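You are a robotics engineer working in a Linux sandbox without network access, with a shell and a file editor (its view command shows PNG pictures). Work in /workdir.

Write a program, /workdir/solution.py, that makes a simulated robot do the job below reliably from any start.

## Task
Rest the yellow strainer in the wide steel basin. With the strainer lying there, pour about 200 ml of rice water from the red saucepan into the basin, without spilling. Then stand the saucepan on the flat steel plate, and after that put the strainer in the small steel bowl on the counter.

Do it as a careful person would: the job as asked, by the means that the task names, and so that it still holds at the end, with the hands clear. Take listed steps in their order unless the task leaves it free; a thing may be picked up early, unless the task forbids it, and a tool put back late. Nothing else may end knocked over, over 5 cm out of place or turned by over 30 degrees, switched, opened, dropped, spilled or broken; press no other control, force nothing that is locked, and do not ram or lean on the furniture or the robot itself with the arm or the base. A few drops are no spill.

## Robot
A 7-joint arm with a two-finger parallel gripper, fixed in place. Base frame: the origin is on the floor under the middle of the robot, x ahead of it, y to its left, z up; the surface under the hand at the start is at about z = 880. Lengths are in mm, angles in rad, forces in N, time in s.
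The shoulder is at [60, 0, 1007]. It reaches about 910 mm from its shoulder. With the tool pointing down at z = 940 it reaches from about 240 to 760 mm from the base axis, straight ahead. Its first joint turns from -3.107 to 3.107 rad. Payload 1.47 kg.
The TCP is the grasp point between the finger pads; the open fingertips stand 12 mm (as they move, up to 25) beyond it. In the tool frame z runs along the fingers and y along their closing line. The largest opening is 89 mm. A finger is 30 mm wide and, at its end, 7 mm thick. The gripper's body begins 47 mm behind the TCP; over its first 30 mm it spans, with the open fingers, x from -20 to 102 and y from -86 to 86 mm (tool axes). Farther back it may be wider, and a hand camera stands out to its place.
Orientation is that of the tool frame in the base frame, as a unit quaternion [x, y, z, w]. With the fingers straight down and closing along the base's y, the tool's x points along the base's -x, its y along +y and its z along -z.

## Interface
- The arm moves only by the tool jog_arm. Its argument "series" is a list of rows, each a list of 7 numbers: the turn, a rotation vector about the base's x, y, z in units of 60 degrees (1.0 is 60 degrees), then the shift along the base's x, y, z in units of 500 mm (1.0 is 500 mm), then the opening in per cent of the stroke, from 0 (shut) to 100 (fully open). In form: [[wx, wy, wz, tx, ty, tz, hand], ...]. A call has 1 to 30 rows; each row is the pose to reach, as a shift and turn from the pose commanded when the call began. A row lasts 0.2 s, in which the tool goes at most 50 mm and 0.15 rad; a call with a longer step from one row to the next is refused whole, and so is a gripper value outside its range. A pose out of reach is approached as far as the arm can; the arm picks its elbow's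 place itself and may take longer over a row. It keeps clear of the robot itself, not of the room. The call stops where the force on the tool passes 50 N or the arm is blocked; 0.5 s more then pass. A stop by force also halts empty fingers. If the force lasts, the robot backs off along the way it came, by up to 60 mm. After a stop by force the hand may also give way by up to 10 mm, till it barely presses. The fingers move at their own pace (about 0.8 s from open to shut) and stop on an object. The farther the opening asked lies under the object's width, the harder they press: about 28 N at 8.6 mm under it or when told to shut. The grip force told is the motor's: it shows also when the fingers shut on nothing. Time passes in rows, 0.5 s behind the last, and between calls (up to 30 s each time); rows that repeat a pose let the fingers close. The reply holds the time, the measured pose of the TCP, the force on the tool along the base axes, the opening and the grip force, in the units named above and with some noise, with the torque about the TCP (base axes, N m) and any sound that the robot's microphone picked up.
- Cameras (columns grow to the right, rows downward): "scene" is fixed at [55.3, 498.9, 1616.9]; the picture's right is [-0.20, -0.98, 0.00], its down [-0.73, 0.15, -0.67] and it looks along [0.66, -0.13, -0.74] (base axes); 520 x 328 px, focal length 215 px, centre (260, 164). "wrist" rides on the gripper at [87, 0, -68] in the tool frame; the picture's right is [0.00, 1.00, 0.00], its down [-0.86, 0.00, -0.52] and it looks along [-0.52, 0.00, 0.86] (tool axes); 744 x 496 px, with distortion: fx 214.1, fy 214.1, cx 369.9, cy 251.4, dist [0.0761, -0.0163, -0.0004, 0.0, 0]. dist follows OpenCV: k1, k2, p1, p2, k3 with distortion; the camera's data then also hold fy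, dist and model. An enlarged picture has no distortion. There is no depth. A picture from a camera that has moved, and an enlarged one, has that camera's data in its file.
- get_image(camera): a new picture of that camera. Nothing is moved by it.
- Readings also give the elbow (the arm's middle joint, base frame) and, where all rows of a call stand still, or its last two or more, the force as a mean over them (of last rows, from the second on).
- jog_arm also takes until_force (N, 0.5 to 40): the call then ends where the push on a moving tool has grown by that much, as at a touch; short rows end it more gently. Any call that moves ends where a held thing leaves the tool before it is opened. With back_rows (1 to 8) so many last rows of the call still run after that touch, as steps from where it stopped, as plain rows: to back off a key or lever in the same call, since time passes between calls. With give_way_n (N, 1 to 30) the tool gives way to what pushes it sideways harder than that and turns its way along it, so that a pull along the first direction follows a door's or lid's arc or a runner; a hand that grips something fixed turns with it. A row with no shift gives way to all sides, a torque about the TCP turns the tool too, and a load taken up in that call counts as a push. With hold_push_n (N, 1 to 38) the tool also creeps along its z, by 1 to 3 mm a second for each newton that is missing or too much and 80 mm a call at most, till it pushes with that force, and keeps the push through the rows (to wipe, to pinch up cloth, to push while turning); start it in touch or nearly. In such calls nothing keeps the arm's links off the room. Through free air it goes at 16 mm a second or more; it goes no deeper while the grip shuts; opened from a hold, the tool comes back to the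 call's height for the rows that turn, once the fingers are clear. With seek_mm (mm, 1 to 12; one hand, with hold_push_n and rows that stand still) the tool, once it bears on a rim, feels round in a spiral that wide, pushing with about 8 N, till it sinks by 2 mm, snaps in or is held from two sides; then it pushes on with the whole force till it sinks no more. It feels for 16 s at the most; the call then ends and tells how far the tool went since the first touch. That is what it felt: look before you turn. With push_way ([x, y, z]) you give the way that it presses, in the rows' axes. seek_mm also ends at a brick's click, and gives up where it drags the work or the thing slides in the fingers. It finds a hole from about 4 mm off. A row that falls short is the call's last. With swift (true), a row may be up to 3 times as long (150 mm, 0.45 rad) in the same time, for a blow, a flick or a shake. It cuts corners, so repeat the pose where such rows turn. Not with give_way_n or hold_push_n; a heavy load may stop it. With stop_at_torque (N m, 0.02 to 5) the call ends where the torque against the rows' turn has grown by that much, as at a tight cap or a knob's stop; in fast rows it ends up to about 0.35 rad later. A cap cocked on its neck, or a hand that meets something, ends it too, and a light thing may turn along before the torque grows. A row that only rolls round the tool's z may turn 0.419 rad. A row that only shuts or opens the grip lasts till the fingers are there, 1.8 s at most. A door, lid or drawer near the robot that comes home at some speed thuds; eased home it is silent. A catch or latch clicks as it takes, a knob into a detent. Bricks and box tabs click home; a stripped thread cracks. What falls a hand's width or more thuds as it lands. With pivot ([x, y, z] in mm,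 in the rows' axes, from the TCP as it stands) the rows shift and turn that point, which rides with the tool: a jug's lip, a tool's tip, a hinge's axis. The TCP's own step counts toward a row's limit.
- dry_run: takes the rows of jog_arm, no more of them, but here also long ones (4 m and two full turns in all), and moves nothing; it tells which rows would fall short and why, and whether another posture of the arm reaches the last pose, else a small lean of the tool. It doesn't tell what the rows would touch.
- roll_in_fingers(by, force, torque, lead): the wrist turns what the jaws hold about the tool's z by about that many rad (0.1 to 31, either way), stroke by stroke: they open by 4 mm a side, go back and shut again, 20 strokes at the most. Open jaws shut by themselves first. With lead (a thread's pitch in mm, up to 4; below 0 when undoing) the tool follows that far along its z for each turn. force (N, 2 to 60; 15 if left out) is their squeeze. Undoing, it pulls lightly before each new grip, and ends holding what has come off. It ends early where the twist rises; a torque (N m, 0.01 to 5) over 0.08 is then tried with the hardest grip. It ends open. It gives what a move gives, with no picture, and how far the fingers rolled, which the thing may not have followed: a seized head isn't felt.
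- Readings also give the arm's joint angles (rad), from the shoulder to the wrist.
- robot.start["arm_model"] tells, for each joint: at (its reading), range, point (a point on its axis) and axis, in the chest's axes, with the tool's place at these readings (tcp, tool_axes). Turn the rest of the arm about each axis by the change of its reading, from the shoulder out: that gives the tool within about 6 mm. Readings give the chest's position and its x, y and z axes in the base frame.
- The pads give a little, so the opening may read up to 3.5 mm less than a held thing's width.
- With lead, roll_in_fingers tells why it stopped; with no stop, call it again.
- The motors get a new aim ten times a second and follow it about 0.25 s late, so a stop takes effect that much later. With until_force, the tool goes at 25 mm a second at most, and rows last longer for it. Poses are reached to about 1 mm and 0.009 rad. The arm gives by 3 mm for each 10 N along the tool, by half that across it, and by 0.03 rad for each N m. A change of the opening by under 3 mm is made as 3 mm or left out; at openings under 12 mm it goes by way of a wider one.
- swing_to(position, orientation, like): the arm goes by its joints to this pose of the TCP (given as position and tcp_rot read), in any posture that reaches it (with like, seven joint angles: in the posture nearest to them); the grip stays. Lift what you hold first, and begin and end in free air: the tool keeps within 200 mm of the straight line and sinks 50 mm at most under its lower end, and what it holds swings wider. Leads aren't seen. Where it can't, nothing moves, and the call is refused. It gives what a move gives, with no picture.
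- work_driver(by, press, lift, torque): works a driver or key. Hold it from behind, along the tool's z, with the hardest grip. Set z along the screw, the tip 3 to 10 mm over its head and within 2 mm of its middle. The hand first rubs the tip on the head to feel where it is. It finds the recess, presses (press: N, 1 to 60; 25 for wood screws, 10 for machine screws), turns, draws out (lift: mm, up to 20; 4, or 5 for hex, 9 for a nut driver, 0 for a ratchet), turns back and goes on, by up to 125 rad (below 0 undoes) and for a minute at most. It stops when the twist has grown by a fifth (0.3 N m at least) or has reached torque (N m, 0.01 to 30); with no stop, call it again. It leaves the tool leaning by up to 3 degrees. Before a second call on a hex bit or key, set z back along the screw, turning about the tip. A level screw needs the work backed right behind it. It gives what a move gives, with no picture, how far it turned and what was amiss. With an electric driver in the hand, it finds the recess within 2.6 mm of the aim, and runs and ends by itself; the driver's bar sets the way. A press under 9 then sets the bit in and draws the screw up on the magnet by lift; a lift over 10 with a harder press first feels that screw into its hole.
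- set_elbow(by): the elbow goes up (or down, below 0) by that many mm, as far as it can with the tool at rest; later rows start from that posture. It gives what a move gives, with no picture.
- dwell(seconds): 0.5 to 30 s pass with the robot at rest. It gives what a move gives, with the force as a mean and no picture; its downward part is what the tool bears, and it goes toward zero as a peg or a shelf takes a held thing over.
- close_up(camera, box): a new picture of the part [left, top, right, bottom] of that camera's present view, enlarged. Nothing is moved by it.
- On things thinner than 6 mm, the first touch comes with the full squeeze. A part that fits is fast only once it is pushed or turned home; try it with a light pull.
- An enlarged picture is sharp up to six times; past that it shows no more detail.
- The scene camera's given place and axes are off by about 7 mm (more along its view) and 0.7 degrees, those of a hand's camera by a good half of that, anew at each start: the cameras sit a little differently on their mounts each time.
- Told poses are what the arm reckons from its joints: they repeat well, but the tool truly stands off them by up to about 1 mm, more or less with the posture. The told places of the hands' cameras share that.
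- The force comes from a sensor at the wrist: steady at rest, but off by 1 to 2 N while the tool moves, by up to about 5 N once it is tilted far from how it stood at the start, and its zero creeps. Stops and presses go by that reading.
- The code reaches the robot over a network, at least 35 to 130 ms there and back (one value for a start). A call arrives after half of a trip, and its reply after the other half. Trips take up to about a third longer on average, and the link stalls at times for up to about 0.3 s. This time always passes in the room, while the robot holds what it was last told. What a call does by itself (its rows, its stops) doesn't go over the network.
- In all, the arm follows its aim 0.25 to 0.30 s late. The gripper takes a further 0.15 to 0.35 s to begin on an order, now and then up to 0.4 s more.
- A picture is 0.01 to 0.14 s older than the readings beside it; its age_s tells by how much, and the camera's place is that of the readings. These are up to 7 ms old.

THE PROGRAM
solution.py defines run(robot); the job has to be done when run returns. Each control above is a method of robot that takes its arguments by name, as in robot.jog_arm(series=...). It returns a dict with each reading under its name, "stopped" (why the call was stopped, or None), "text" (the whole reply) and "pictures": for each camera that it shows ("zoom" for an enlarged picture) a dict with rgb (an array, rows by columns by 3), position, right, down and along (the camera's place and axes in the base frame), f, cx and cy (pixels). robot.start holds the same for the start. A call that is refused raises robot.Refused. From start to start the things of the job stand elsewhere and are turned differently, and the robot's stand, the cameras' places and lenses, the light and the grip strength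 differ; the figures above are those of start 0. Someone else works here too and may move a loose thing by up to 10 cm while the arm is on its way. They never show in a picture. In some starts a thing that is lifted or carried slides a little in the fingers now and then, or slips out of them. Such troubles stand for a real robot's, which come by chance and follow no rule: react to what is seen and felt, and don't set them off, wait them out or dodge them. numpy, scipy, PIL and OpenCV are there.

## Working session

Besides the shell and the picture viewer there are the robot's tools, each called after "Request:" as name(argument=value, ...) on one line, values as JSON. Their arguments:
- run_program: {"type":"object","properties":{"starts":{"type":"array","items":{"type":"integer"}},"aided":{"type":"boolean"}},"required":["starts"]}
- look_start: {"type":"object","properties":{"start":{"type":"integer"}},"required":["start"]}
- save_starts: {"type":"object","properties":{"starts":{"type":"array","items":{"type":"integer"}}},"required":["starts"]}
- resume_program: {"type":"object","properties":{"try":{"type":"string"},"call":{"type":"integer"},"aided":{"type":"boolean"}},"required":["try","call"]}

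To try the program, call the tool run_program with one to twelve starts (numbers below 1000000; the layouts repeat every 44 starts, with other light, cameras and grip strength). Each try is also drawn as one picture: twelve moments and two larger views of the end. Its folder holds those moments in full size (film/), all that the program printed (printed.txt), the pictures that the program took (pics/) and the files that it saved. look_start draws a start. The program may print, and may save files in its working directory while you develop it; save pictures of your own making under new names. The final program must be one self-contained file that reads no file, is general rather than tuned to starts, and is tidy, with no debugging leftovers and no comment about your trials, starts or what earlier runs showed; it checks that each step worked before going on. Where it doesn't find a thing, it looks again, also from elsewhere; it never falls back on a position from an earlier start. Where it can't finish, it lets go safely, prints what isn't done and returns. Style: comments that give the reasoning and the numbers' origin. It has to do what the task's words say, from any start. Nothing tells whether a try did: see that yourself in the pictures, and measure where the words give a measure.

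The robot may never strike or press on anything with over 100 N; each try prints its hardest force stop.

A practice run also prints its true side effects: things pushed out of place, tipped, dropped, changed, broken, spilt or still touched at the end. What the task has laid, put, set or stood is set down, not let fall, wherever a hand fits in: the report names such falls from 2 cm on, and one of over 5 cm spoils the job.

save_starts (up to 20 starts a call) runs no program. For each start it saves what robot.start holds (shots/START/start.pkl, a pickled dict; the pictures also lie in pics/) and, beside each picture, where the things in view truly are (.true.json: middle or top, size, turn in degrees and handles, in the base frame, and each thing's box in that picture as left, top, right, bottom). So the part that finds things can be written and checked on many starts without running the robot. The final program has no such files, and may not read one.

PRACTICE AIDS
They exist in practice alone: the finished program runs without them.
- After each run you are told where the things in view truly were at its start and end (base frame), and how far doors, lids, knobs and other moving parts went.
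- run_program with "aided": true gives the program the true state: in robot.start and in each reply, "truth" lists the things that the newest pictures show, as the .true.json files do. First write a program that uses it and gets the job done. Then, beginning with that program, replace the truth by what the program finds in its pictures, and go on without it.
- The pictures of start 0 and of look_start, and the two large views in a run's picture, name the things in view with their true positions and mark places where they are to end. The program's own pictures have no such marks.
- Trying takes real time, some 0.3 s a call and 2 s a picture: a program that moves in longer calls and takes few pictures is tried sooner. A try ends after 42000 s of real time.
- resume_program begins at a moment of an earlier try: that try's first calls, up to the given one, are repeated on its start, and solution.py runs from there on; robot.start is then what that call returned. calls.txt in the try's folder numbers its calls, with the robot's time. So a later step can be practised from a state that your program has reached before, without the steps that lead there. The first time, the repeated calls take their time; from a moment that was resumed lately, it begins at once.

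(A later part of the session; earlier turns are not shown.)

```bash
cd /workdir && cat src/40_view.py src/45_things.py src/50_room.py
```

```text
# ---------------------------------------------------------------- pictures

class View:
    """A picture with its camera, and a mask of the pixels that show the room."""

    def __init__(self, picture):
        self.rgb = np.asarray(picture["rgb"], np.float32)
        self.position = np.asarray(picture["position"], float)
        self.axes = np.array([picture["right"], picture["down"], picture["along"]], float)
        self.focal = np.array([picture["f"], picture.get("fy") or picture["f"]], float)
        self.centre = np.array([picture["cx"], picture["cy"]], float)
        self.dist = np.zeros(5) if picture.get("dist") is None else np.asarray(picture["dist"], float)
        self.free = np.ones(self.rgb.shape[:2], np.float32)
        # Green tells steel and the pan's grey lip from both the counter and the red wall;
        # its logarithm makes edges independent of the light.
        self.light = np.log(self.rgb[..., 1] + 12)
        red, green, blue = np.moveaxis(self.rgb, -1, 0)
        self.yellow = (np.minimum(red, green) - blue) / (green + 40)
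        self.red = (red - green) / (red + green + 40)

    def correct(self, error):
        """Apply a mounting error: a shift and a turn, both in the camera's own axes."""
        self.position = self.position + error[:3] @ self.axes
        self.axes = Rotation.from_rotvec(error[3:]).as_matrix() @ self.axes

    def project(self, points):
        """Pixels of base-frame points; those behind or far beside the camera land outside."""
        local = (np.asarray(points, float) - self.position) @ self.axes.T
        depth = np.maximum(local[..., 2], 1e-3)
        x, y = local[..., 0] / depth, local[..., 1] / depth
        k1, k2, p1, p2, k3 = self.dist
        r2 = np.minimum(x * x + y * y, 4.0)      # the lens model folds back beyond this
        gain = 1 + r2 * (k1 + r2 * (k2 + r2 * k3))
        if self.dist.any():
            x, y = (x * gain + 2 * p1 * x * y + p2 * (r2 + 2 * x * x),
                    y * gain + 2 * p2 * x * y + p1 * (r2 + 2 * y * y))
        return np.clip(np.stack([x, y], -1) * self.focal + self.centre - 0.5, -5000, 5000)

    def sample(self, points, *images):
        """Each image's values at the points, and last whether the point is in sight."""
        uv = self.project(points).astype(np.float32)
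        flat = uv.reshape(-1, 2)
        flat = np.pad(flat, ((0, -len(flat) % 1000), (0, 0))).reshape(-1, 1000, 2)
        count, shape = uv[..., 0].size, uv.shape[:-1]
        values = [cv2.remap(image, flat, None, cv2.INTER_LINEAR, borderMode=cv2.BORDER_REPLICATE)
                  for image in images]
        values.append(cv2.remap(self.free, flat, None, cv2.INTER_LINEAR) > 0.99)
        return [value.ravel()[:count].reshape(shape) for value in values]

    def hide(self, corners, margin):
        """Mask the convex body with these corners, grown by that many mm at its distance."""
        pairs = np.linspace(corners[:, None], corners[None], 5).reshape(-1, 3)
        pairs = pairs[(pairs - self.position) @ self.axes[2] > 5]
        if len(pairs) < 3:
            return
        hull = cv2.convexHull(self.project(pairs).round().astype(np.int32))
        grow = margin * self.focal[0] / np.linalg.norm(corners.mean(0) - self.position)
        cv2.fillConvexPoly(self.free, hull, 0)
        cv2.polylines(self.free, [hull], True, 0, max(1, int(2 * grow)))

    def hide_hand(self, tool, width):
        """Mask the fingers, their links and the gripper's body."""
        def body(*outline, half=16):
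            return apply(tool, [(x, y, z) for y, z in outline for x in (-half, half)])

        inner, tip = width / 2, fingertip(width)
        for side in (1, -1):
            self.hide(body((side * inner, tip), (side * (inner + 8), tip),
                           (side * inner, tip - 50), (side * (inner + 15), tip - 50)), 5)
            self.hide(body((side * (inner + 3), tip - 45), (side * (inner + 22), tip - 45),
                           (side * 10, -80), (side * (inner + 45), -70), half=18), 5)
        self.hide(body((-55, -49), (55, -49), (-55, -90), (55, -90), half=38), 1)


def fingertip(width):
    """How far the fingertips stand beyond the TCP: 24.3 mm shut (by touch), 12 mm open."""
    return 24.3 - 12.3 * (width / STROKE) ** 2


def grid(low, high, z, step):
    x, y = np.meshgrid(np.arange(low[0], high[0], step), np.arange(low[1], high[1], step))
    return np.stack([x, y, np.full_like(x, z)], -1)


def rim_scores(views, vessel, low, high, step=2.0):
    """For each place between low and high, the share of a vessel's rim that shows there.

    Every rim is lighter inside than out, so the picture's slope points at its middle.
    """
    n = int(vessel.radius / step) + 3
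    plane = grid(np.subtract(low, n * step), np.add(high, n * step), COUNTER + vessel.height, step)
    x, y = np.meshgrid(np.arange(-n, n + 1.0), np.arange(-n, n + 1.0))
    distance = np.hypot(x, y) + 1e-9
    ring = np.maximum(0, 1 - np.abs(distance - vessel.radius / step))
    ring /= ring.sum()
    total, sight = 0, 0
    for view in views:
        light, seen = view.sample(plane, view.light)
        seen = cv2.erode(seen.astype(np.float32), np.ones((5, 5)))
        light = cv2.GaussianBlur(light, (0, 0), 1.0)
        gx, gy = (cv2.Sobel(light, cv2.CV_32F, *order) / (8 * step) for order in ((1, 0), (0, 1)))
        weight = seen / (np.hypot(gx, gy) + 0.03)        # strong edges all count alike
        score = -(cv2.filter2D(gx * weight, -1, ring * x / distance)
                  + cv2.filter2D(gy * weight, -1, ring * y / distance))
        if len(views) > 1:                               # views disagree by the camera's error
            score = 0.9 * cv2.dilate(score, np.ones((5, 5))) + 0.1 * score
        total, sight = total + score, sight + cv2.filter2D(seen, -1, ring)
    inner = np.s_[n:-n, n:-n]
    return plane[inner][..., :2], (total / (sight + 0.25))[inner]


def find_edges(view, image, points, normals, reach, either=False):
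    """Along each normal, where the image falls most steeply: offset in mm, and by what share.

    With either, a rise counts as well.
    """
    offsets = np.arange(-reach - 1.5, reach + 1.51, 0.25)
    values, seen = view.sample(points[:, None] + offsets[:, None] * normals[:, None], image)
    values = cv2.GaussianBlur(values, (0, 0), sigmaX=2, sigmaY=0.01)
    before, after = values[:, :-12], values[:, 12:]
    falls = np.abs(before - after) if either else before - after
    best = falls.argmax(1)
    rows = np.arange(len(points))
    share = falls[rows, best] / (np.maximum(before, after)[rows, best] + 12)
    inside = seen.all(1) & (best > 0) & (best < before.shape[1] - 1)
    return offsets[6:-6][best], np.where(inside, share, 0)


def across_sight(eye, points, normals):
    """The normals of a flat outline, turned about it till they are square to the line of sight."""
    across = np.cross(np.cross(Z, normals), points - eye)
    across *= np.sign((across * normals).sum(-1, keepdims=True))
    return across / np.linalg.norm(across, axis=-1, keepdims=True)


def robust_fit(A, b, scale, prior):
    """Least squares that gives up on points a few scales off; also returns the inliers."""
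    weight = np.ones(len(b))
    for width in (8, 4, 2, 1, 1, 1):
        solution = np.linalg.solve(A.T @ (A * weight[:, None]) + np.diag(prior), A.T @ (b * weight))
        weight = 1 / (1 + ((b - A @ solution) / (scale * width)) ** 2) ** 2
    return solution, np.abs(b - A @ solution) < 2 * scale


def fit_rim(view, vessel, centre, reach=6):
    """A rim's middle and its edge points; None unless enough of the right circle shows."""
    normals = circle(1.0, n=120)
    radius = vessel.radius
    for reach in (reach, 4, 3):
        points = np.r_[centre, COUNTER + vessel.height] + radius * normals
        offsets, falls = find_edges(view, view.rgb[..., 1], points, normals, reach)
        good = np.flatnonzero(falls > 0.1)
        if len(good) < 35:
            return None
        A = np.c_[normals[good, :2], np.ones(len(good))]
        change, inliers = robust_fit(A, offsets[good], 0.8, prior=[1e-3, 1e-3, 3.0])
        centre, radius = centre + change[:2], radius + change[2]
    in_sight = view.sample(points)[0].sum()
    if inliers.sum() < max(35, 0.55 * in_sight) or abs(radius / vessel.radius - 1) > 0.05:
        return None
    return centre, (points + offsets[:, None] * normals)[good[inliers]]


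def rule_out(places, scores, vessel, others):
    """No two vessels share a place; a round floor inside a bigger one isn't a rim."""
    for other, place in others.items():
        scores[np.linalg.norm(places - place, axis=-1) < vessel.radius + other.radius - 60] = -1


def find_rim(view, vessel, near, reach, others=None):
    """A vessel within reach (mm) of a place, as fit_rim gives it."""
    places, scores = rim_scores([view], vessel, near - reach, near + reach)
    rule_out(places, scores, vessel, others or {})
    fits = []
    for _ in range(3):                                   # a glint can outscore the rim
        peak = places.reshape(-1, 2)[scores.argmax()]
        scores[np.linalg.norm(places - peak, axis=-1) < 8] = -1
        fits.append(fit_rim(view, vessel, peak))
    return max(filter(None, fits), key=lambda fit: len(fit[1]), default=None)


def find_vessels(views):
    """The places of those vessels whose rims show in these views.

    The plainest rim goes first, and rules its place out for the rest.
    """
    places = {}
    for vessel in (BASIN, PLATE, PAN, BOWL):
        spots, scores = rim_scores(views, vessel, MAP_LOW, MAP_HIGH, 3.0)
        rule_out(spots, scores, vessel, places)
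        for _ in range(3):
            peak = spots.reshape(-1, 2)[scores.argmax()]
            scores[np.linalg.norm(spots - peak, axis=-1) < 30] = -1
            if any(find_rim(view, vessel, peak, 16) for view in views):
                places[vessel] = peak
                break
    return places


def mounting_error(views, places):
    """The hand camera's error that makes the rims agree between the views."""
    vessels, sightings = list(places), []
    for view in views:
        for i, vessel in enumerate(vessels):
            found = find_rim(view, vessel, places[vessel], 20)
            if found:
                sightings.append((view, i, (found[1][::3] - view.position) @ view.axes.T))

    def misfit(unknowns):
        error, things = unknowns[:6], unknowns[6:].reshape(-1, 3)
        spin = Rotation.from_rotvec(error[3:]).as_matrix()
        # The priors are the stated mounting errors; an edge shows within a mm of its rim.
        out = [error / ([5.0] * 3 + [0.008] * 3), things[:, 2] / 0.3, things[:, :2].ravel() / 50]
        for view, i, rays in sightings:
            eye, rays = view.position + error[:3] @ view.axes, rays @ spin @ view.axes
            hits = eye[:2] + rays[:, :2] * (COUNTER + vessels[i].height - eye[2]) / rays[:, 2:]
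            out.append(np.linalg.norm(hits - places[vessels[i]] - things[i, :2], axis=1)
                       - vessels[i].radius - things[i, 2])
        return np.concatenate(out)

    return least_squares(misfit, np.zeros(6 + 3 * len(vessels)), loss="soft_l1", x_scale="jac").x[:6]
# ---------------------------------------------------------------- the strainer and the pan

def strainer_outline():
    """Points and outward normals of the strainer's flat top.

    Its frame sits in the middle of the cup's mouth, x along the handle.
    """
    cup = circle(1.0, n=48)
    cup = cup[np.abs(cup[:, 1]) > 0.5]                   # handle and loop cover the rest
    end = circle(1.0, n=14)
    tip, loop = end[end[:, 0] > 0.3], end[end[:, 0] < -0.3]
    points = [STRAINER.radius * cup, 13 * tip + (STRAINER_TIP - 13) * X, 13 * loop - 53 * X]
    normals = [cup, tip, loop]
    for side in (1, -1):
        along = np.linspace(58, 138, 14)
        points.append(np.c_[along, side * np.interp(along, *HANDLE_HALF_WIDTH), 0 * along])
        normals.append(np.tile(side * Y, (14, 1)))
    return np.concatenate(points), np.concatenate(normals)


def strainer_frames(xy, headings, z, tilts):
    """Strainer frames with the handle raised by the tilts; the arguments broadcast."""
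    x, y, headings, z, tilts = np.broadcast_arrays(xy[..., 0], xy[..., 1], headings, z, tilts)
    T = np.tile(np.eye(4), (x.size, 1, 1))
    T[:, :3, :3] = Rotation.from_euler("ZY", np.c_[headings.ravel(), -tilts.ravel()]).as_matrix()
    T[:, :3, 3] = np.c_[x.ravel(), y.ravel(), z.ravel()]
    return T


def resting_in(vessel, centre, xy, headings):
    """Frames of the strainer lying in a vessel.

    Its cup is on the floor and its handle on the rim, unless the loop reaches the rim
    too: then it hangs level.
    """
    offset = xy - centre
    along = offset[..., 0] * np.cos(headings) + offset[..., 1] * np.sin(headings)
    half_chord = np.sqrt(np.maximum((vessel.radius - 3) ** 2 - (offset ** 2).sum(-1) + along ** 2, 0))
    rim, tilts = vessel.height + HANDLE_THICKNESS, 0.2
    for _ in range(8):
        mouth = FLOOR + STRAINER.height * np.cos(tilts) + CUP_FOOT * np.sin(tilts)
        tilts = np.arctan2(np.maximum(rim - mouth, 0), np.maximum(half_chord - along, 45))
    hangs = (half_chord + along < LOOP_TIP - 2) & (rim > mouth)
    return strainer_frames(xy, headings, COUNTER + np.where(hangs, rim, mouth), np.where(hangs, 0, tilts))


def strainer_scores(view, frames):
    """How well each frame puts yellow inside the outline and none outside; 1 is perfect."""
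    points, normals = strainer_outline()
    yellow = cv2.GaussianBlur(np.clip((view.yellow - 0.08) / 0.16, 0, 1), (0, 0), 1.0)
    gap = np.clip(np.linalg.norm(frames[0, :3, 3] - view.position) / 80, 1.5, 4)     # about 3 pixels
    inside, seen = view.sample(apply(frames, points - gap * normals), yellow)
    outside, seen_too = view.sample(apply(frames, points + 1.5 * gap * normals), yellow)
    seen &= seen_too
    return ((inside - outside) * seen).sum(1) / (seen.sum(1) + 6)


def fit_strainer(view, frames, freedom):
    """The best of these frames, refined on the outline; None if the outline isn't there.

    freedom: how far the refining may shift (mm) and turn (rad) it, in its own axes.
    """
    frame = frames[strainer_scores(view, frames).argmax()]
    points, normals = strainer_outline()
    yellow = np.maximum(view.yellow, 0) * (view.rgb[..., 1] + 40)    # linear, so blur shifts no edge
    freedom, moved = np.r_[freedom, 0.5], np.zeros(7)                # the last: glare widens it
    for reach in (9, 5, 3, 3):
        offsets, falls = find_edges(view, yellow, apply(frame, points), normals @ frame[:3, :3].T, reach)
        good = falls > 0.2
        if good.sum() < 16:
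            return None
        # A point that moves shows where its ray from the camera meets the top's plane.
        rays = points - apply(np.linalg.inv(frame), view.position)
        effect = normals - Z * ((normals * rays).sum(1) / rays[:, 2])[:, None]
        A = np.c_[effect, np.cross(points, effect), np.ones(len(points))][good]
        total, inliers = robust_fit(A, offsets[good] + A[:, :6] @ moved[:6], 0.9, 2.0 / freedom ** 2)
        frame = frame @ shift((total - moved)[:3]) @ turn((total - moved)[3:6])
        moved = total
    in_sight = view.sample(apply(frame, points))[0].sum()
    return frame if inliers.sum() >= max(16, 0.5 * in_sight) else None


def spread(centre, reach, step, turns=48):
    """Places round a centre, and headings, shaped to broadcast against each other."""
    places = grid(centre - reach, centre + reach + 1, 0.0, step)[..., :2].reshape(-1, 1, 2)
    return places, np.arange(turns) * 2 * np.pi / turns


def find_strainer_on_counter(view, low, high):
    """The strainer's frame where it stands on the counter between low and high, or None."""
    plane = grid(low, high, COUNTER + STRAINER.height, 3.0)
    yellow, red, seen = view.sample(plane, view.yellow, view.red)
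    blobs = ((yellow > 0.15) & (red < 0.08) & seen).astype(np.uint8)
    _, _, stats, middles = cv2.connectedComponentsWithStats(blobs)
    for i in 1 + np.argsort(-stats[1:, cv2.CC_STAT_AREA])[:3]:
        if stats[i, cv2.CC_STAT_AREA] * 9 < 2500:        # the whole top has about 7000 mm2
            break
        places, headings = spread(np.add(low, 3.0 * middles[i]), 48, 6.0)
        frame = fit_strainer(view, strainer_frames(places, headings, COUNTER + STRAINER.height, 0.0),
                             [20, 20, 1.5, 0.015, 0.015, 0.3])
        if frame is not None:
            return frame
    return None


def find_strainer_in(view, vessel, centre):
    places, headings = spread(centre, vessel.radius - 45, 5.0)
    return fit_strainer(view, resting_in(vessel, centre, places, headings), [20, 20, 3, 0.05, 0.04, 0.3])


def find_strainer_anywhere(views, places):
    """The strainer's frame, on the counter or else in one of the vessels at these places, or None."""
    frames = chain((find_strainer_on_counter(view, MAP_LOW, MAP_HIGH) for view in views[::-1]),
                   (find_strainer_in(view, *place) for view in views for place in places.items()))
    return next((frame for frame in frames if frame is not None), None)


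def handle_scores(view, centre, foot):
    """For headings a degree apart, the evidence that the pan's handle points there."""
    frames = strainer_frames(centre, np.radians(np.arange(360)), COUNTER + foot, 0.0)
    light = cv2.medianBlur(view.light, 3)
    blue = cv2.medianBlur(np.log((view.rgb[..., 2] + 12) / (view.rgb[..., 0] + 12)), 3)

    def strips(radii, half, gap):
        """Light and blueness on the handle and on either side, for each heading and radius."""
        heights = np.interp(radii, *HANDLE_RISE)
        lanes = np.array([-gap - 3, -gap, -half, 0, half, gap, gap + 3])
        points = np.stack(np.broadcast_arrays(radii[:, None], lanes, heights[:, None]), -1)
        values = view.sample(apply(frames, points.reshape(-1, 3)), light, blue)
        lights, blues, seen = (v.reshape(360, len(radii), 7) for v in values)
        return [[v[..., 2:5].mean(-1) - v[..., side].mean(-1) for side in (np.s_[:2], np.s_[5:])]
                for v in (lights, blues)], lights[..., 2:5].mean(-1), seen.all(-1)

    # The steel bracket is lighter than both its sides; the grip is dark and bluish.
    (steps, _), _, seen = strips(np.arange(84.0, 93, 2), 5, 14)
    bracket = (np.clip(np.minimum(*steps), 0, 1) * seen).mean(1)
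    (steps, tints), level, seen = strips(np.arange(102.0, 222, 4), 6, 16)
    marks = np.clip(np.minimum(*tints) / 0.08, -0.5, 1) + np.clip(np.minimum(*np.abs(steps)) / 0.3, 0, 1)
    return bracket + (marks * seen * (level < np.log(170))).mean(1)


def find_pan(view, near, reach, others, foot):
    """The pan's frame (middle of its foot, x along the handle), or None."""
    found = find_rim(view, PAN._replace(height=PAN.height + foot), near, reach, others)
    if not found:
        return None
    scores = handle_scores(view, found[0], foot)
    best = scores.argmax()
    away = np.abs(wrap(np.radians(np.arange(360) - best))) > 0.3
    if scores[best] < 0.6 or scores[best] < 1.4 * scores[away].max():
        return None
    return standing(found[0], np.radians(best), COUNTER + foot)


def nudged(frame, pivot, spans, counts):
    """Frames on a grid of shifts along and turns about the pivot frame's x, y and z."""
    axes = [np.linspace(low, high, n) for (low, high), n in zip(spans, counts)]
    moves = np.stack(np.meshgrid(*axes), -1).reshape(-1, 6)
    T = np.tile(np.eye(4), (len(moves), 1, 1))
    T[:, :3, :3], T[:, :3, 3] = Rotation.from_rotvec(moves[:, 3:]).as_matrix(), moves[:, :3]
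    return frame @ pivot @ T @ np.linalg.inv(pivot)


def pan_scores(view, frames, gap):
    """How well each frame fits the pan seen from close by: about 2 if it does, 0 if not.

    On the near side the red wall shows between lip and foot. Elsewhere the lip is faint,
    but greener than whatever lies behind it.
    """
    red = cv2.GaussianBlur(view.red, (0, 0), 1.0)
    eye = apply(np.linalg.inv(frames[len(frames) // 2]), view.position)
    normals = circle(1.0, n=90)
    near = normals[normals @ eye > PAN.radius + 8]

    def rise(normals, radius, z, gap, full):
        """The mean rise of redness outward across a circle, as a share of a full step."""
        points = radius * normals + z * Z
        across = gap * across_sight(eye, points, normals)
        inside, seen = view.sample(apply(frames, points - across), red)
        outside, seen_too = view.sample(apply(frames, points + across), red)
        seen &= seen_too
        return (np.tanh((outside - inside) / full) * seen).sum(1) / (seen.sum(1) + 3)

    lip = PAN.radius, PAN.height - 0.6
    return (rise(near, *lip, gap, 0.4) + 2 * rise(normals, *lip, gap, 0.04)
            - rise(near, PAN_OUTSIDE[1][0], 0, gap + 1, 0.25))


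def find_pan_in_hand(view, frame, grasp):
    """The pan's frame in the fingers: it can slide down, droop, and swing about the closing line."""
    pivot = shift(grasp[:3, 3]) @ turn(np.arctan2(grasp[1, 3], grasp[0, 3]) * Z)
    spans = np.outer([3, 0, 14, 0.24, 0.14, 0], [-1, 1])
    frame = frame @ shift(-9 * Z)
    for gap, shrink in ((2.5, 1), (1.8, 0.3), (1.2, 0.12), (1.2, 0.05)):
        frames = nudged(frame, pivot, shrink * spans, [3, 1, 11, 9, 9, 1])
        scores = pan_scores(view, frames, gap)
        frame = frames[scores.argmax()]
    return frame if scores.max() > 1 else None


def find_strainer_in_hand(view, frame, grasp):
    """The strainer's frame in the fingers: it can slide, and swing about the closing line.

    It may be seen edge-on between the fingers, so its whole shadow is matched, not its outline.
    """
    parts = [np.r_[circle(STRAINER.radius, 0, 24), circle(CUP_FOOT, -STRAINER.height, 12)]]
    parts += [np.array([(x, side * half, z) for x, half in ends for side in (1, -1)
                        for z in (0, -HANDLE_THICKNESS)]) for ends in STRAINER_PIECES]
    cuts = np.cumsum([len(part) for part in parts])[:-1]
    votes = (np.clip((view.yellow - 0.2) / 0.06, -1, 1) * view.free)[::2, ::2].copy()

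    def scores_of(frames):
        """The share of the picture's yellow that each frame covers, less what else it covers."""
        scores = []
        for pixels in (4 * view.project(apply(frames, np.concatenate(parts)))).astype(np.int32):
            shadow = np.zeros(votes.shape, np.uint8)
            for part in np.split(pixels, cuts):
                cv2.fillConvexPoly(shadow, cv2.convexHull(part), 1, shift=3)
            scores.append(cv2.mean(votes, shadow)[0] * cv2.countNonZero(shadow))
        return np.array(scores) / (votes[votes > 0].sum() + 1)

    best, pinch = frame, shift(grasp[0, 3] * X)
    for slide, swing, counts in ((12, (-1.4, 0.4), (5, 31)), (6, (-0.09, 0.09), (7, 13))):
        frames = nudged(best, pinch, [(-slide, slide), *[(0, 0)] * 3, swing, (0, 0)],
                        [counts[0], 1, 1, 1, counts[1], 1])
        # Between the fingers many frames look alike; the least change wins then.
        scores = scores_of(frames) - [displacement(STRAINER, frame, F) / 400 for F in frames]
        best = frames[scores.argmax()]
    return best if scores.max() > max(0.3, scores_of(frame[None])[0] + 0.03) else None


def presence(view, thing, frame):
    """How plainly a thing shows within 3 mm of this frame: 0 not at all, about 1 plainly.

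    None if too little of that place is in sight to tell.
    """
    frames = nudged(frame, np.eye(4), [(-3, 3)] * 2 + [(0, 0)] * 4, [5, 5, 1, 1, 1, 1])
    if thing is PAN:
        return pan_scores(view, frames, 2.5).max() / 2
    if thing is STRAINER:
        return strainer_scores(view, frames).max()
    normals = circle(1.0, n=120)
    inside, seen = view.sample(apply(frames, (thing.radius - 2) * normals + thing.height * Z), view.light)
    outside, seen_too = view.sample(apply(frames, (thing.radius + 2) * normals + thing.height * Z), view.light)
    seen &= seen_too
    if seen.sum(1).min() < 12:
        return None
    return ((np.tanh((inside - outside) / 0.3) * seen).sum(1) / seen.sum(1)).max()
# ---------------------------------------------------------------- bodies and free room

def hand_body(width):
    """Points on the fingers, their links, the gripper's body and the camera."""
    tip, half = fingertip(width), width / 2
    points = [segment([x, -18, -47], [x, 18, -47], 3) for x in (-20, 20, 60, 102)]
    for side in (1, -1):
        for x in (-15, 15):
            points.append(segment([x, side * (half + 7), tip], [x, side * (half + 20), -25], 4))
            points.append(segment([x, side * (half + 20), -25], [x, side * (half + 42), -50], 3))
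        points.append(segment([-40, side * 50, -60], [-45, side * 50, -150], 3))
        points.append(segment([40, side * 50, -60], [100, side * 25, -90], 3))
    return np.concatenate(points)


def pan_body():
    """Points on the pan's outside, at most 12 mm apart."""
    points = [circle(np.interp(z, *PAN_OUTSIDE), z, 44) for z in np.linspace(0, PAN.height, 8)]
    points += [circle(radius, 0, 36) for radius in (12, 24, 36, 48, 60)]
    radii = np.linspace(PAN.radius, HANDLE_RISE[0][-1], 15)
    for y, drop in ((-11, 0), (11, 0), (0, 14)):
        points.append(np.c_[radii, np.full(15, y), np.interp(radii, *HANDLE_RISE) - drop])
    return np.concatenate(points)


def strainer_body():
    return np.concatenate([strainer_outline()[0], circle(CUP_FOOT, -STRAINER.height, 16)])


BODIES = {STRAINER: strainer_body(), PAN: pan_body(),
          **{vessel: circle(vessel.radius - 2, vessel.height, 120) for vessel in (BASIN, BOWL, PLATE)}}


def displacement(thing, A, B):
    """How far the farthest point of a thing moves from one frame to the other."""
    return np.linalg.norm(apply(A, BODIES[thing]) - apply(B, BODIES[thing]), axis=1).max()


def disc(radius):
    n = 2 * int(radius / MAP_CELL) + 1
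    return cv2.getStructuringElement(cv2.MORPH_ELLIPSE, (n, n))


def map_cells(points):
    """Row and column on the room's maps for each point."""
    last = np.ceil(np.subtract(MAP_HIGH, MAP_LOW) / MAP_CELL) - 1
    cells = np.clip(np.rint((points[..., :2] - MAP_LOW) / MAP_CELL), 0, last).astype(int)
    return cells[..., 1], cells[..., 0]


class Room:
    """How high the job's things stand, seen from above, with 8 mm round them and 4 above."""

    def __init__(self, frames):
        tops = np.full(grid(MAP_LOW, MAP_HIGH, 0.0, MAP_CELL).shape[:2], COUNTER - 10, np.float32)
        for thing, frame in frames.items():
            points = apply(frame, BODIES[thing])
            np.maximum.at(tops, map_cells(points), points[:, 2] + 4)
        self.tops = cv2.dilate(tops, disc(8))
        self.wide = cv2.dilate(tops, disc(32))

    def overlap(self, points):
        """How far each set of points has to rise to be clear; below 0 if it is clear."""
        return (self.tops[map_cells(points)] - points[..., 2]).max(-1)

    def crowding(self, points):
        """0 for points with room to spare; more for a near miss, and for reaching far out.

        Glasses and bottles stand toward the wall and are hard to see, so everything is
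        kept on the robot's side and high where there is a choice.
        """
        wide, z = self.wide[map_cells(points)], points[..., 2]
        near = np.clip((wide + 10 - z) / 20, 0, 1) * (wide > COUNTER)
        out = np.maximum(0, np.linalg.norm(points[..., :2] - SHOULDER[:2], axis=-1) - 620) / 100
        return near.max(-1) + (out * np.interp(z, [TRAVEL - 20, TRAVEL + 250], [1, 0])).max(-1)
```

```bash
cd /workdir && cat src/60_plan.py src/65_eyes.py src/70_job.py
```

```text
# ---------------------------------------------------------------- grasps and stations

def strainer_grasps():
    """Tool poses in the strainer's frame, with their costs: a pinch across the handle.

    130 mm from the cup the handle's sides are parallel, and the fingers stay outside
    the basin. Best is the camera on the cup's side and leaning back, where it sees the
    whole strainer; the other way round is for a handle that is otherwise out of reach.
    """
    return [(shift([130, 0, -2.5]) @ turn(flip * Z) @ DOWN @ turn(np.radians(lean) * Y) @ shift(-9.5 * Z), cost)
            for flip, lean, cost in ((np.pi, 20, 0), (np.pi, 35, 0), (np.pi, 0, 1),
                                     (0, 0, 3), (0, 20, 3.3), (0, 35, 3.6))]


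def pan_grasps():
    """Tool poses in the pan's frame, with their costs: a pinch on the wall beside the handle.

    The pads take next to no twist, so on the handle the full pan would swing down. On the
    wall it hangs by PAN_HANG, which the tool's lean makes up for. The pan pours away from
    the hand, so the hand stays on the handle's half or near it.
    """
    return [(turn(side * where * Z) @ shift(PAN_PINCH) @ turn(PAN_HANG * Y) @ turn(flip * Z) @ DOWN
             @ turn(lean * Y), 2 * lean + 0.4 * abs(where - np.pi / 2))
            for side in (1, -1) for where in np.radians([60, 90, 115])
            for flip in (np.pi / 2, -np.pi / 2) for lean in np.radians([0, 15, 27])]


def pick_station(frame, grasp):
    """Tool poses: 60 mm back along the fingers, the grasp, and lifted a little."""
    tool = frame @ grasp
    return np.array([tool @ shift(-60 * Z), tool, shift(25 * Z) @ tool])


def set_down_station(frames, hover):
    """For each resting frame: that many mm above it, then the frame itself."""
    return np.stack([shift(hover * Z) @ frames, frames], 1)


def strainer_station(vessel, centre):
    """The strainer in a vessel, for every heading.

    In the basin the cup goes in the middle. The bowl is so narrow that the loop meets
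    the rim: 9 mm more that way lays it on the rim safely, with the cup hanging inside.
    """
    aside = -9 if vessel.radius < LOOP_TIP + 10 else 0
    frames = resting_in(vessel, centre, centre + circle(aside, n=24)[:, :2], np.arange(24) * np.pi / 12)
    return set_down_station(frames, COUNTER + vessel.height + STRAINER.height + 20 - frames[0, 2, 3])


def plate_station(centre):
    """The pan on the plate, for every heading; off the middle only to be within reach."""
    inward = (SHOULDER[:2] - centre) / polar(centre)[1]
    frames = np.array([standing(centre + off * inward, heading, COUNTER + FLOOR)
                       for off in (0, 15) for heading in np.arange(24) * np.pi / 12])
    return set_down_station(frames, PLATE.height + 20), np.repeat([0, 1.0], 24)


def pouring_frames(lip, heading, side, tilts, heights):
    """Pan frames tilted about the lip, which points along heading; side is the lip's bearing on the pan."""
    T = np.tile(np.eye(4), (len(tilts), 1, 1))
    T[:, :3, :3] = Rotation.from_euler("ZY", np.c_[np.full(len(tilts), heading), tilts]).as_matrix()
    T[:, :2, 3], T[:, 2, 3] = lip, heights
    return T @ shift([-PAN.radius, 0, -PAN.height]) @ turn(-side * Z)


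def pour_station(centre, grasp, tilts, room):
    """The pan at these tilts, with its lip over the basin's middle, for every heading.

    It comes in high, is weighed well clear of the rim, and pours from as low as it can go,
    since water that falls far splashes out.
    """
    side = np.arctan2(-grasp[1, 3], -grasp[0, 3])
    inward = (SHOULDER[:2] - centre) / polar(centre)[1]
    choices, costs = [], []
    for off in (0, 25):
        for heading in np.arange(24) * np.pi / 12:
            frames = pouring_frames(centre + off * inward, heading, side, tilts, 0.0)
            heights = room.overlap(apply(frames, BODIES[PAN])) + np.r_[30, 16, np.full(len(tilts) - 2, 3)]
            frames[:, 2, 3] += heights
            choices.append(frames)
            costs.append(off / 25 + max(0, heights[-2] - COUNTER - BASIN.height - 50) / 5)
    return np.array(choices), np.array(costs)


def water_kept(tilts):
    """How many ml the pan keeps at each tilt: what lies lower than its lip."""
    radius, floor, (lip_radius, lip_height) = PAN_INSIDE
    x = np.linspace(-radius, radius, 201)
    depth = np.maximum(0, lip_height - floor - np.outer(np.tan(tilts), lip_radius - x))
    return depth @ (2 * np.sqrt(radius ** 2 - x ** 2)) * (x[1] - x[0]) / 1000


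def tilt_keeping(ml):
    tilts = np.radians(np.arange(80, 0, -1.0))
    return np.interp(ml, water_kept(tilts), tilts)


class Planner:
    """Rates stations, and takes the arm to the best one by a way that is clear."""

    def __init__(self, arm):
        self.arm = arm
        self.kinematics = arm.kinematics

    def rate(self, tools, body, room):
        """A cost for each choice of tool poses (choices, poses, 4, 4); infinite if it won't do."""
        points = apply(tools, body)
        costs = np.where(room.overlap(points).max(1) < 0, room.crowding(points).max(1), np.inf)
        clear = np.isfinite(costs)
        if clear.any():
            goals = tools[clear].reshape(-1, 4, 4)
            q = self.kinematics.natural(goals)
            slack = self.kinematics.slack(q, goals, body[::3]).reshape(clear.sum(), -1).min(1)
            twist = np.abs(q[:, 6]).reshape(clear.sum(), -1).max(1)
            strain = 0.15 * twist + 15 * np.maximum(0, 0.6 - slack) ** 2
            costs[clear] += np.where(slack > LEAST_SLACK, strain, np.inf)
        return costs

    def way_up(self, pose, body):
        """Poses from this one to travelling height: straight up while in reach, then inward."""
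        terms = np.tile(to_arm_terms(pose), (2, 7, 1))
        rise = max(0, TRAVEL - apply(pose, body)[:, 2].min())
        terms[0, :, 2] += np.linspace(rise, 0, 7)
        terms[1, :, 2] += rise
        terms[1, :, 1] -= 25 * np.arange(7)
        poses = from_arm_terms(terms.reshape(-1, 6))
        slack = self.kinematics.slack(self.kinematics.natural(poses), poses, body[::3])
        up, inward = np.minimum(slack, 0.25).reshape(2, 7).argmax(1)
        return [pose, poses[up], poses[7 + inward]]

    def routes(self, goal, body):
        """Lists of ways to the goal: up, round the robot directly or by a middle radius, down."""
        begin = self.arm.pose
        if np.linalg.norm(goal[:3, 3] - begin[:3, 3]) < 30 and angle_between(begin, goal) < 0.3:
            yield [line(begin, goal)]
        up, down = self.way_up(begin, body), self.way_up(goal, body)[::-1]
        for radius in (None, 450, 380, 530):
            terms = to_arm_terms(np.array([up[-1], down[0]]))
            terms[:, 1] = radius or terms[:, 1]
            poses = [*up, *from_arm_terms(terms), *down]
            yield [arc(A, B) for A, B in zip(poses, poses[1:])
                   if not np.allclose(A, B, atol=0.01)] or [line(begin, goal)]

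    def go(self, tools, costs, body, room, pace=BRISK):
        """Go to the first pose of the cheapest choice that can be followed; returns that choice."""
        for i in np.argsort(costs)[:10]:
            if not np.isfinite(costs[i]):
                break
            onward = [line(A, B) for A, B in zip(tools[i], tools[i, 1:])]
            rated = []
            for ways in self.routes(tools[i, 0], body):
                poses = sampled(ways, 15, 0.06)
                points = apply(poses, body)
                # Leaving a station, the hand may begin inside the margins, but not go deeper.
                if room.overlap(points).max() <= max(0, room.overlap(apply(self.arm.pose, body))):
                    rated.append((room.crowding(points).sum() + 0.1 * len(poses), ways))
            for _, ways in sorted(rated, key=lambda route: route[0]):
                poses = sampled(ways + onward)
                if self.arm.slack_along(poses, body[::3]) > LEAST_SLACK and self.arm.robot_agrees(poses):
                    self.arm.follow(ways, pace)
                    return i
        raise Trouble("there is no clear way within reach")
# ---------------------------------------------------------------- keeping track of the things

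class Worker:
    """The arm, its hand camera, and what is known of the things."""

    def __init__(self, robot):
        self.robot = robot
        self.arm = Arm(robot)
        self.planner = Planner(self.arm)
        self.frames = {}             # where each thing stands that is not in the hand
        self.held = None             # the thing in the hand, and
        self.grasp = None            # the tool's pose in that thing's frame
        self.camera_error = np.zeros(6)
        self.first_picture, self.first_pose = robot.start["pictures"]["wrist"], self.arm.pose
        self.mount = apply(np.linalg.inv(self.first_pose), self.first_picture["position"])
        along = np.asarray(self.first_picture["along"]) @ self.first_pose[:3, :3]
        self.nadir = np.arctan2(-along[0], along[2])     # the lean that points the camera down

    def place(self, thing):
        return self.frames[thing][:2, 3]

    def distance(self, thing, other):
        return np.linalg.norm(self.place(thing) - self.place(other))

    def room(self, *without):
        return Room({thing: frame for thing, frame in self.frames.items() if thing not in without})

    def body(self, thing, grasp):
        """Points of the hand and of the thing in it, if any, in the tool frame."""
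        if thing is None:
            return hand_body(self.arm.opening)
        return np.concatenate([hand_body(OPENING[thing]), apply(np.linalg.inv(grasp), BODIES[thing])])

    def go(self, tools, costs=0.0, without=()):
        """Take the hand to the best of a station's choices, and return that choice."""
        body = self.body(self.held, self.grasp)
        costs = costs + self.planner.rate(tools, body, self.room(*without))
        return tools[self.planner.go(tools, costs, body, self.room(), GENTLE if self.held is PAN else BRISK)]

    # ---- pictures

    def view_of(self, picture, tool):
        view = View(picture)
        view.correct(self.camera_error)
        view.hide_hand(tool, self.arm.width)
        return view

    def hide_held(self, view, tool):
        if self.held:
            frame, points = tool @ np.linalg.inv(self.grasp), BODIES[self.held]
            handle = points[:, 0] > self.held.radius - 1
            view.hide(apply(frame, points[~handle][::3]), 5)
            view.hide(apply(frame, points[handle]), 5)
        return view

    def glance(self):
        """A new picture of the room. It also shows how the held thing sits in the fingers."""
        tool = self.arm.measured()
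        view = self.view_of(self.robot.get_image(camera="wrist")["pictures"]["wrist"], tool)
        if self.held:
            if self.arm.width < GRIPPED[self.held] / 4:
                raise Trouble(f"the {self.held.name} slipped out")
            believed = tool @ np.linalg.inv(self.grasp)
            seen = (find_pan_in_hand if self.held is PAN else find_strainer_in_hand)(view, believed, self.grasp)
            # Smaller changes than these are within what the fits themselves are off.
            if seen is not None and displacement(self.held, believed, seen) > (3 if self.held is PAN else 10):
                self.grasp = np.linalg.inv(seen) @ tool
        return self.hide_held(view, tool)

    def camera_above(self, azimuth, radius, z, lean):
        """The tool pose that puts the camera there, leaning outward by that much."""
        T = turn(azimuth * Z) @ turn(-lean * Y) @ DOWN
        T[:3, 3] = [SHOULDER[0] + radius * np.cos(azimuth), SHOULDER[1] + radius * np.sin(azimuth), z]
        return T @ shift(-self.mount)

    # ---- finding the things

    def unfold(self):
        """Swing from wherever the arm is into the elbow-up posture, high over the counter."""
        azimuth = polar(self.arm.pose[:3, 3])[0]
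        for radius, z in ((450, 1400), (400, 1350), (500, 1320), (380, 1450)):
            if self.arm.swing(self.camera_above(azimuth, radius, z, self.nadir)):
                return
        raise Trouble("the arm finds no way into its working posture")

    def survey(self):
        """Find the five things from high up. The first time, calibrate the camera on their rims."""
        self.unfold()
        first, views = not self.frames, []
        # Four views take in all that the arm can reach; a second round looks from elsewhere.
        for azimuths, radius in (((-0.8, -0.15, 0.5, 1.15), 450), ((-1.1, -0.45, 0.2, 0.85, 1.5), 560)):
            for azimuth in azimuths[::1 if polar(self.arm.pose[:3, 3])[0] < 0.2 else -1]:
                self.arm.follow([arc(self.arm.pose, self.camera_above(azimuth, radius, 1420, self.nadir))])
                views.append(self.glance())
            places = find_vessels(views)
            found = {vessel: standing(xy) for vessel, xy in places.items()}
            found[STRAINER] = find_strainer_anywhere(views, places)
            # Later on things may hide each other; those keep the place where they were last seen.
            frames = {**self.frames, **{thing: frame for thing, frame in found.items() if frame is not None}}
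            missing = [thing.name for thing in BODIES if thing not in frames]
            if not missing:
                self.frames = frames
                if first:
                    views.append(self.view_of(self.first_picture, self.first_pose))
                    self.camera_error = mounting_error(views, places)
                return
        raise Trouble("these are not to be seen: " + ", ".join(missing))

    def viewpoints(self, xy):
        """Tool poses from which to look at a place, and how poor each one's view is."""
        azimuth, radius = polar(xy)
        sideways = np.array([0, -90, 90, -180, 180]) / radius
        if self.held is PAN:                             # it stays level, so only the twist is free
            options = np.stack(np.meshgrid(
                azimuth + sideways, radius - np.array([-30, 50, 130, 210, 290]),
                TRAVEL + self.grasp[2, 3] + np.array([10, 70]), np.arange(-5, 6) * 0.5,
                *to_arm_terms(self.grasp)[4:]), -1).reshape(-1, 6)
            tools = from_arm_terms(options[options[:, 1] > 280])
        else:
            tools = np.array([self.camera_above(azimuth + aside, near, 1280,
                                                self.nadir - 0.2 + np.arctan2(radius - near, 340))
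                              for aside in sideways
                              for near in np.clip(radius - np.array([30, -60, 120]), 380, 680)])
        # Any picture serves as a template for what the hand and its load hide.
        template = self.hide_held(self.view_of(self.first_picture, self.first_pose), self.first_pose)
        rings = np.concatenate([circle(60, n=12), circle(110, n=24), circle(170, n=12)])
        rings += np.r_[xy, COUNTER + 50]
        seen = template.sample(apply(self.first_pose @ np.linalg.inv(tools), rings))[0]
        rays = rings - apply(tools, self.mount[None])
        steep = rays[..., 2] ** 2 / (rays ** 2).sum(-1)
        twisting = np.abs(to_arm_terms(tools)[:, 3] - to_arm_terms(self.arm.pose)[3])
        return tools, 10 * (1 - (seen * steep).mean(1)) + 0.2 * twisting

    def recognise(self, view, thing):
        """The frame of a thing that is within MOVED of where it was, or None."""
        near = self.place(thing)
        if thing is STRAINER:
            return self.recognise_strainer(view, near)
        others = {other: self.place(other) for other in self.frames
                  if other not in (thing, STRAINER) and self.distance(thing, other) > 60}
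        if thing is PAN:
            return find_pan(view, near, MOVED, others, FLOOR if self.distance(PAN, PLATE) < 60 else 0.0)
        found = find_rim(view, thing, near, MOVED, others)
        return found and standing(found[0])

    def recognise_strainer(self, view, near):
        """It lies in a vessel or stands on the counter; where its cup is tells which."""
        vessels = [vessel for vessel in self.frames if vessel is not STRAINER]
        for vessel in sorted(vessels, key=lambda vessel: self.distance(STRAINER, vessel)):
            if self.distance(STRAINER, vessel) < MOVED + vessel.radius:
                frame = self.recognise(view, vessel)
                if frame is not None:
                    self.frames[vessel] = frame
                    frame = find_strainer_in(view, vessel, self.place(vessel))
                if frame is not None:
                    return frame
        frame = find_strainer_on_counter(view, near - MOVED - 200, near + MOVED + 200)
        if frame is not None and all(np.linalg.norm(frame[:2, 3] - self.place(vessel)) > vessel.radius
                                     for vessel in vessels):
            return frame
        return None

    def locate(self, thing):
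        """Look at a thing from close by, and again from elsewhere till it is found."""
        tools, costs = self.viewpoints(self.place(thing))
        for _ in range(4):
            pose = self.go(tools[:, None], costs)[0]
            frame = self.recognise(self.glance(), thing)
            if frame is not None:
                self.frames[thing] = frame
                return
            costs = costs + 5 * (np.linalg.norm(tools[:, :3, 3] - pose[:3, 3], axis=1) < 80)
        raise Trouble(f"the {thing.name} is not to be seen")

    def approach(self, thing, station):
        """Find a thing and go to its station; returns the tool poses chosen there.

        A last glance tells whether the thing was moved meanwhile, or the load has slid.
        """
        doubted = None
        self.locate(thing)
        for _ in range(TRIES):
            tools, grasp = self.go(*station()), self.grasp
            shows = presence(self.glance(), thing, self.frames[thing])
            confirmed = doubted is not None and displacement(thing, doubted, self.frames[thing]) < 6
            if shows is not None and shows < 0.45 and not confirmed:
                doubted = self.frames[thing]
                self.locate(thing)
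            elif grasp is self.grasp:
                return tools
        raise Trouble(f"things won't keep still by the {thing.name}")
# ---------------------------------------------------------------- the job

class Job(Worker):
    """The steps. Each can be begun again after trouble, and checks its own result."""

    def __init__(self, robot):
        super().__init__(robot)
        self.water = USUAL_FILL      # ml in the pan
        self.poured = 0.0            # ml in the basin
        self.origin = None           # where the held thing stood
        self.pan_side = np.zeros(2)  # the direction from the basin to where the pan will be held

    # ---- taking and setting down

    def rate_grasps(self, thing, grasps, stations):
        """Pick poses and their costs, counting the best way to serve each later station."""
        picks = np.array([pick_station(self.frames[thing], grasp) for grasp, _ in grasps])
        costs = self.planner.rate(picks, hand_body(OPENING[thing]), self.room(thing))
        for i, (grasp, cost) in enumerate(grasps):
            costs[i] += cost
            for station in stations:
                if np.isfinite(costs[i]):
                    tools, extra, without = station(grasp)
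                    rated = self.planner.rate(tools, self.body(thing, grasp), self.room(thing, *without))
                    costs[i] += (rated + extra).min()
        return picks, costs, [thing]

    def take(self, thing, grasps, stations):
        """Grasp a thing in a way that suits the later stations, and lift it; returns its weight."""
        arm = self.arm
        arm.grip(OPENING[thing])
        hover, tool, lifted = self.approach(thing, lambda: self.rate_grasps(thing, grasps, stations))
        unloaded = arm.weigh(0.5)
        if not arm.feel(tool, 6, mm=5):
            arm.grip(0)
            arm.rest(0.5)
            if abs(arm.width - GRIPPED[thing]) < 3.5:
                self.origin = self.frames.pop(thing)
                self.held, self.grasp = thing, np.linalg.inv(self.origin) @ tool
                arm.move(lifted, CREEP)
                weight = arm.weigh(0.5) - unloaded
                self.glance()
                return weight
            arm.grip(OPENING[thing])
        arm.move(hover, GENTLE)
        raise Trouble(f"the fingers missed the {thing.name}")

    def set_down(self, tool):
        """Lower what is held till it bears, open, and draw the hand back."""
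        arm, (force, leeway) = self.arm, SETTING_DOWN[self.held]
        if arm.feel(shift(leeway * Z) @ tool, force + 1.5, mm=5):
            if self.held is STRAINER:
                self.allow_for_droop()
            arm.move(shift(20 * Z) @ arm.pose, GENTLE)
            raise Trouble(f"the {self.held.name} met something on the way down")
        arm.feel(shift(-leeway * Z) @ tool, force, mm=1.5)
        self.release()

    def allow_for_droop(self):
        """The strainer met the floor early, so it has swung down that far, unseen behind the fingers."""
        frames = nudged(self.held_frame(), shift(self.grasp[0, 3] * X),
                        [(0, 0)] * 4 + [(0, -0.9), (0, 0)], [1, 1, 1, 1, 46, 1])
        lowest = apply(frames, BODIES[STRAINER])[..., 2].min(1)
        self.grasp = np.linalg.inv(frames[np.abs(lowest - COUNTER - FLOOR).argmin()]) @ self.arm.pose

    def held_frame(self):
        return self.arm.pose @ np.linalg.inv(self.grasp)

    def release(self):
        arm = self.arm
        self.frames[self.held] = self.held_frame()
        arm.grip(OPENING[self.held])
        arm.rest(0.5)
        self.held = self.grasp = None
        arm.move(arm.pose @ shift(-60 * Z), GENTLE)

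    # ---- the strainer

    def strainer_lies_in(self, vessel):
        return (self.distance(STRAINER, vessel) < vessel.radius - 35
                and self.frames[STRAINER][2, 3] < COUNTER + vessel.height + 12)

    def lay_strainer(self, vessel, shun=np.zeros(2)):
        """Move the strainer into a vessel, its handle turned away from the direction shun."""
        def station(grasp):
            frames = strainer_station(vessel, self.place(vessel))
            costs = 3 * np.maximum(0, 0.5 + frames[:, 0, :2, 0] @ shun)
            if vessel is BASIN:                          # it has to be taken from there again
                picks = np.array([pick_station(frame, strainer_grasps()[0][0]) for frame in frames[:, 1]])
                costs += np.minimum(2, self.planner.rate(picks, hand_body(OPENING[STRAINER]), self.room(STRAINER)))
            return frames @ grasp, costs, [vessel]

        if self.held is not STRAINER:
            self.take(STRAINER, strainer_grasps(), [station])
        self.set_down(self.approach(vessel, lambda: station(self.grasp))[1])
        self.locate(STRAINER)
        if not self.strainer_lies_in(vessel):
            raise Trouble(f"the strainer does not lie in the {vessel.name}")

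    def rest_strainer_in_basin(self):
        """The strainer's handle has to point away from where the pan will come from."""
        if self.held is None:
            self.locate(PAN)
            grasps = pan_grasps()
            grasp = grasps[self.rate_grasps(PAN, grasps, [self.pouring, self.on_plate])[1].argmin()][0]
            tools, costs, without = self.pouring(grasp)
            costs = costs + self.planner.rate(tools, self.body(PAN, grasp), self.room(PAN, *without))
            side = tools[costs.argmin(), 0, :2, 3] - self.place(BASIN)
            self.pan_side = side / np.linalg.norm(side)
        self.lay_strainer(BASIN, self.pan_side)

    def put_strainer_in_bowl(self):
        self.lay_strainer(BOWL)

    # ---- the pan

    def tilts(self):
        """Level, the tilt for weighing, and on to somewhat more than the pour will need."""
        most = tilt_keeping(self.water + self.poured - WANTED - 50)
        return np.r_[0, np.linspace(WEIGHING_TILT, most, 5)]

    def pouring(self, grasp):
        frames, costs = pour_station(self.place(BASIN), grasp, self.tilts(), self.room(PAN))
        return frames @ grasp, costs, [BASIN]

    def on_plate(self, grasp):
        frames, costs = plate_station(self.place(PLATE))
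        return frames @ grasp, costs, [PLATE]

    def take_pan(self, stations):
        if self.held is not PAN:
            self.water = (self.take(PAN, pan_grasps(), stations) - EMPTY_PAN) / NEWTON_PER_ML

    def pour(self):
        """Tip, tilt back and weigh; first well short of the amount, then the rest.

        The force sensor's error changes with the tool's tilt, so all weighings are made
        in one pose. Each tip also tells how full the pan really is.
        """
        arm = self.arm
        self.take_pan([self.pouring, self.on_plate])
        tools, tilts = self.approach(BASIN, lambda: self.pouring(self.grasp)), self.tilts()

        def tilt(begin, end, rate, hold=0):
            """From one tilt to another at that many degrees a second, after a hold in seconds."""
            rows = int(np.ceil(np.degrees(abs(end - begin)) / rate / ROW))
            angles = np.r_[np.full(round(hold / ROW), begin), np.linspace(begin, end, max(rows, 1) + 1)[1:]]
            arm.run(through(tools, np.interp(angles, tilts, np.arange(len(tilts)))))

        tilt(0, WEIGHING_TILT, 8)
        weight = arm.weigh(2)
        for _ in range(TRIES):
            missing = WANTED - self.poured
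            if missing < 12:
                break
            first = max(WEIGHING_TILT, tilt_keeping(self.water) - np.radians(3))
            last = min(tilts[-1], tilt_keeping(self.water - (missing - 45 if missing > 100 else missing)))
            tilt(WEIGHING_TILT, first, 9)
            tilt(first, last, 3)
            tilt(last, WEIGHING_TILT, 12, hold=1.6)
            before, weight = weight, arm.weigh(2)
            self.poured += (before - weight) / NEWTON_PER_ML
            print(f"  tip {np.degrees(last):.1f} water {self.water:.0f} -> kept {water_kept([last])[0]:.0f} poured {self.poured:.0f}")
            self.water = water_kept([last])[0]
        tilt(WEIGHING_TILT, 0, 8)
        if self.poured < WANTED - 25:
            raise Trouble(f"only {self.poured:.0f} ml are poured")

    def stand_pan_on_plate(self):
        self.take_pan([self.on_plate])
        self.set_down(self.approach(PLATE, lambda: self.on_plate(self.grasp))[1])
        self.locate(PAN)
        if self.distance(PAN, PLATE) > 28:
            raise Trouble("the saucepan does not stand on the plate")

    # ---- trouble

    def recover(self):
        """Get back to a state from which a step can begin."""
        arm = self.arm
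        arm.rest(1)
        if self.held and arm.width < GRIPPED[self.held] / 4:
            frame, thing = self.held_frame(), self.held
            self.frames[thing] = standing(frame[:2, 3], heading_of(frame), COUNTER + 40 * (thing is STRAINER))
            self.held = self.grasp = None
            arm.grip(OPENING[thing])

    def empty_hand(self):
        """Put what is held back where it was taken from, and raise the hand."""
        if self.held:
            below = [thing for thing in self.frames if np.linalg.norm(self.place(thing) - self.origin[:2, 3]) < 60]
            self.set_down(self.go(set_down_station(self.origin[None], 90) @ self.grasp, 0.0, below)[1])
        poses = self.planner.way_up(shift(100 * Z) @ self.arm.pose, self.body(None, None))
        self.arm.move(poses[-1], GENTLE)

    def attempt(self, step):
        """Try a step again after trouble; after every second failure, begin afresh with a survey."""
        for failures in range(TRIES):
            try:
                if failures:
                    self.recover()
                if failures in (2, 4) and self.frames:
                    self.empty_hand()
                    self.survey()
                return step()
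            except Trouble as trouble:
                print("  TROUBLE", trouble)
                last = trouble
        raise last


def run(robot):
    job = Job(robot)
    for step in (job.survey, job.rest_strainer_in_basin, job.pour, job.stand_pan_on_plate, job.put_strainer_in_bowl):
        job.attempt(step)
```

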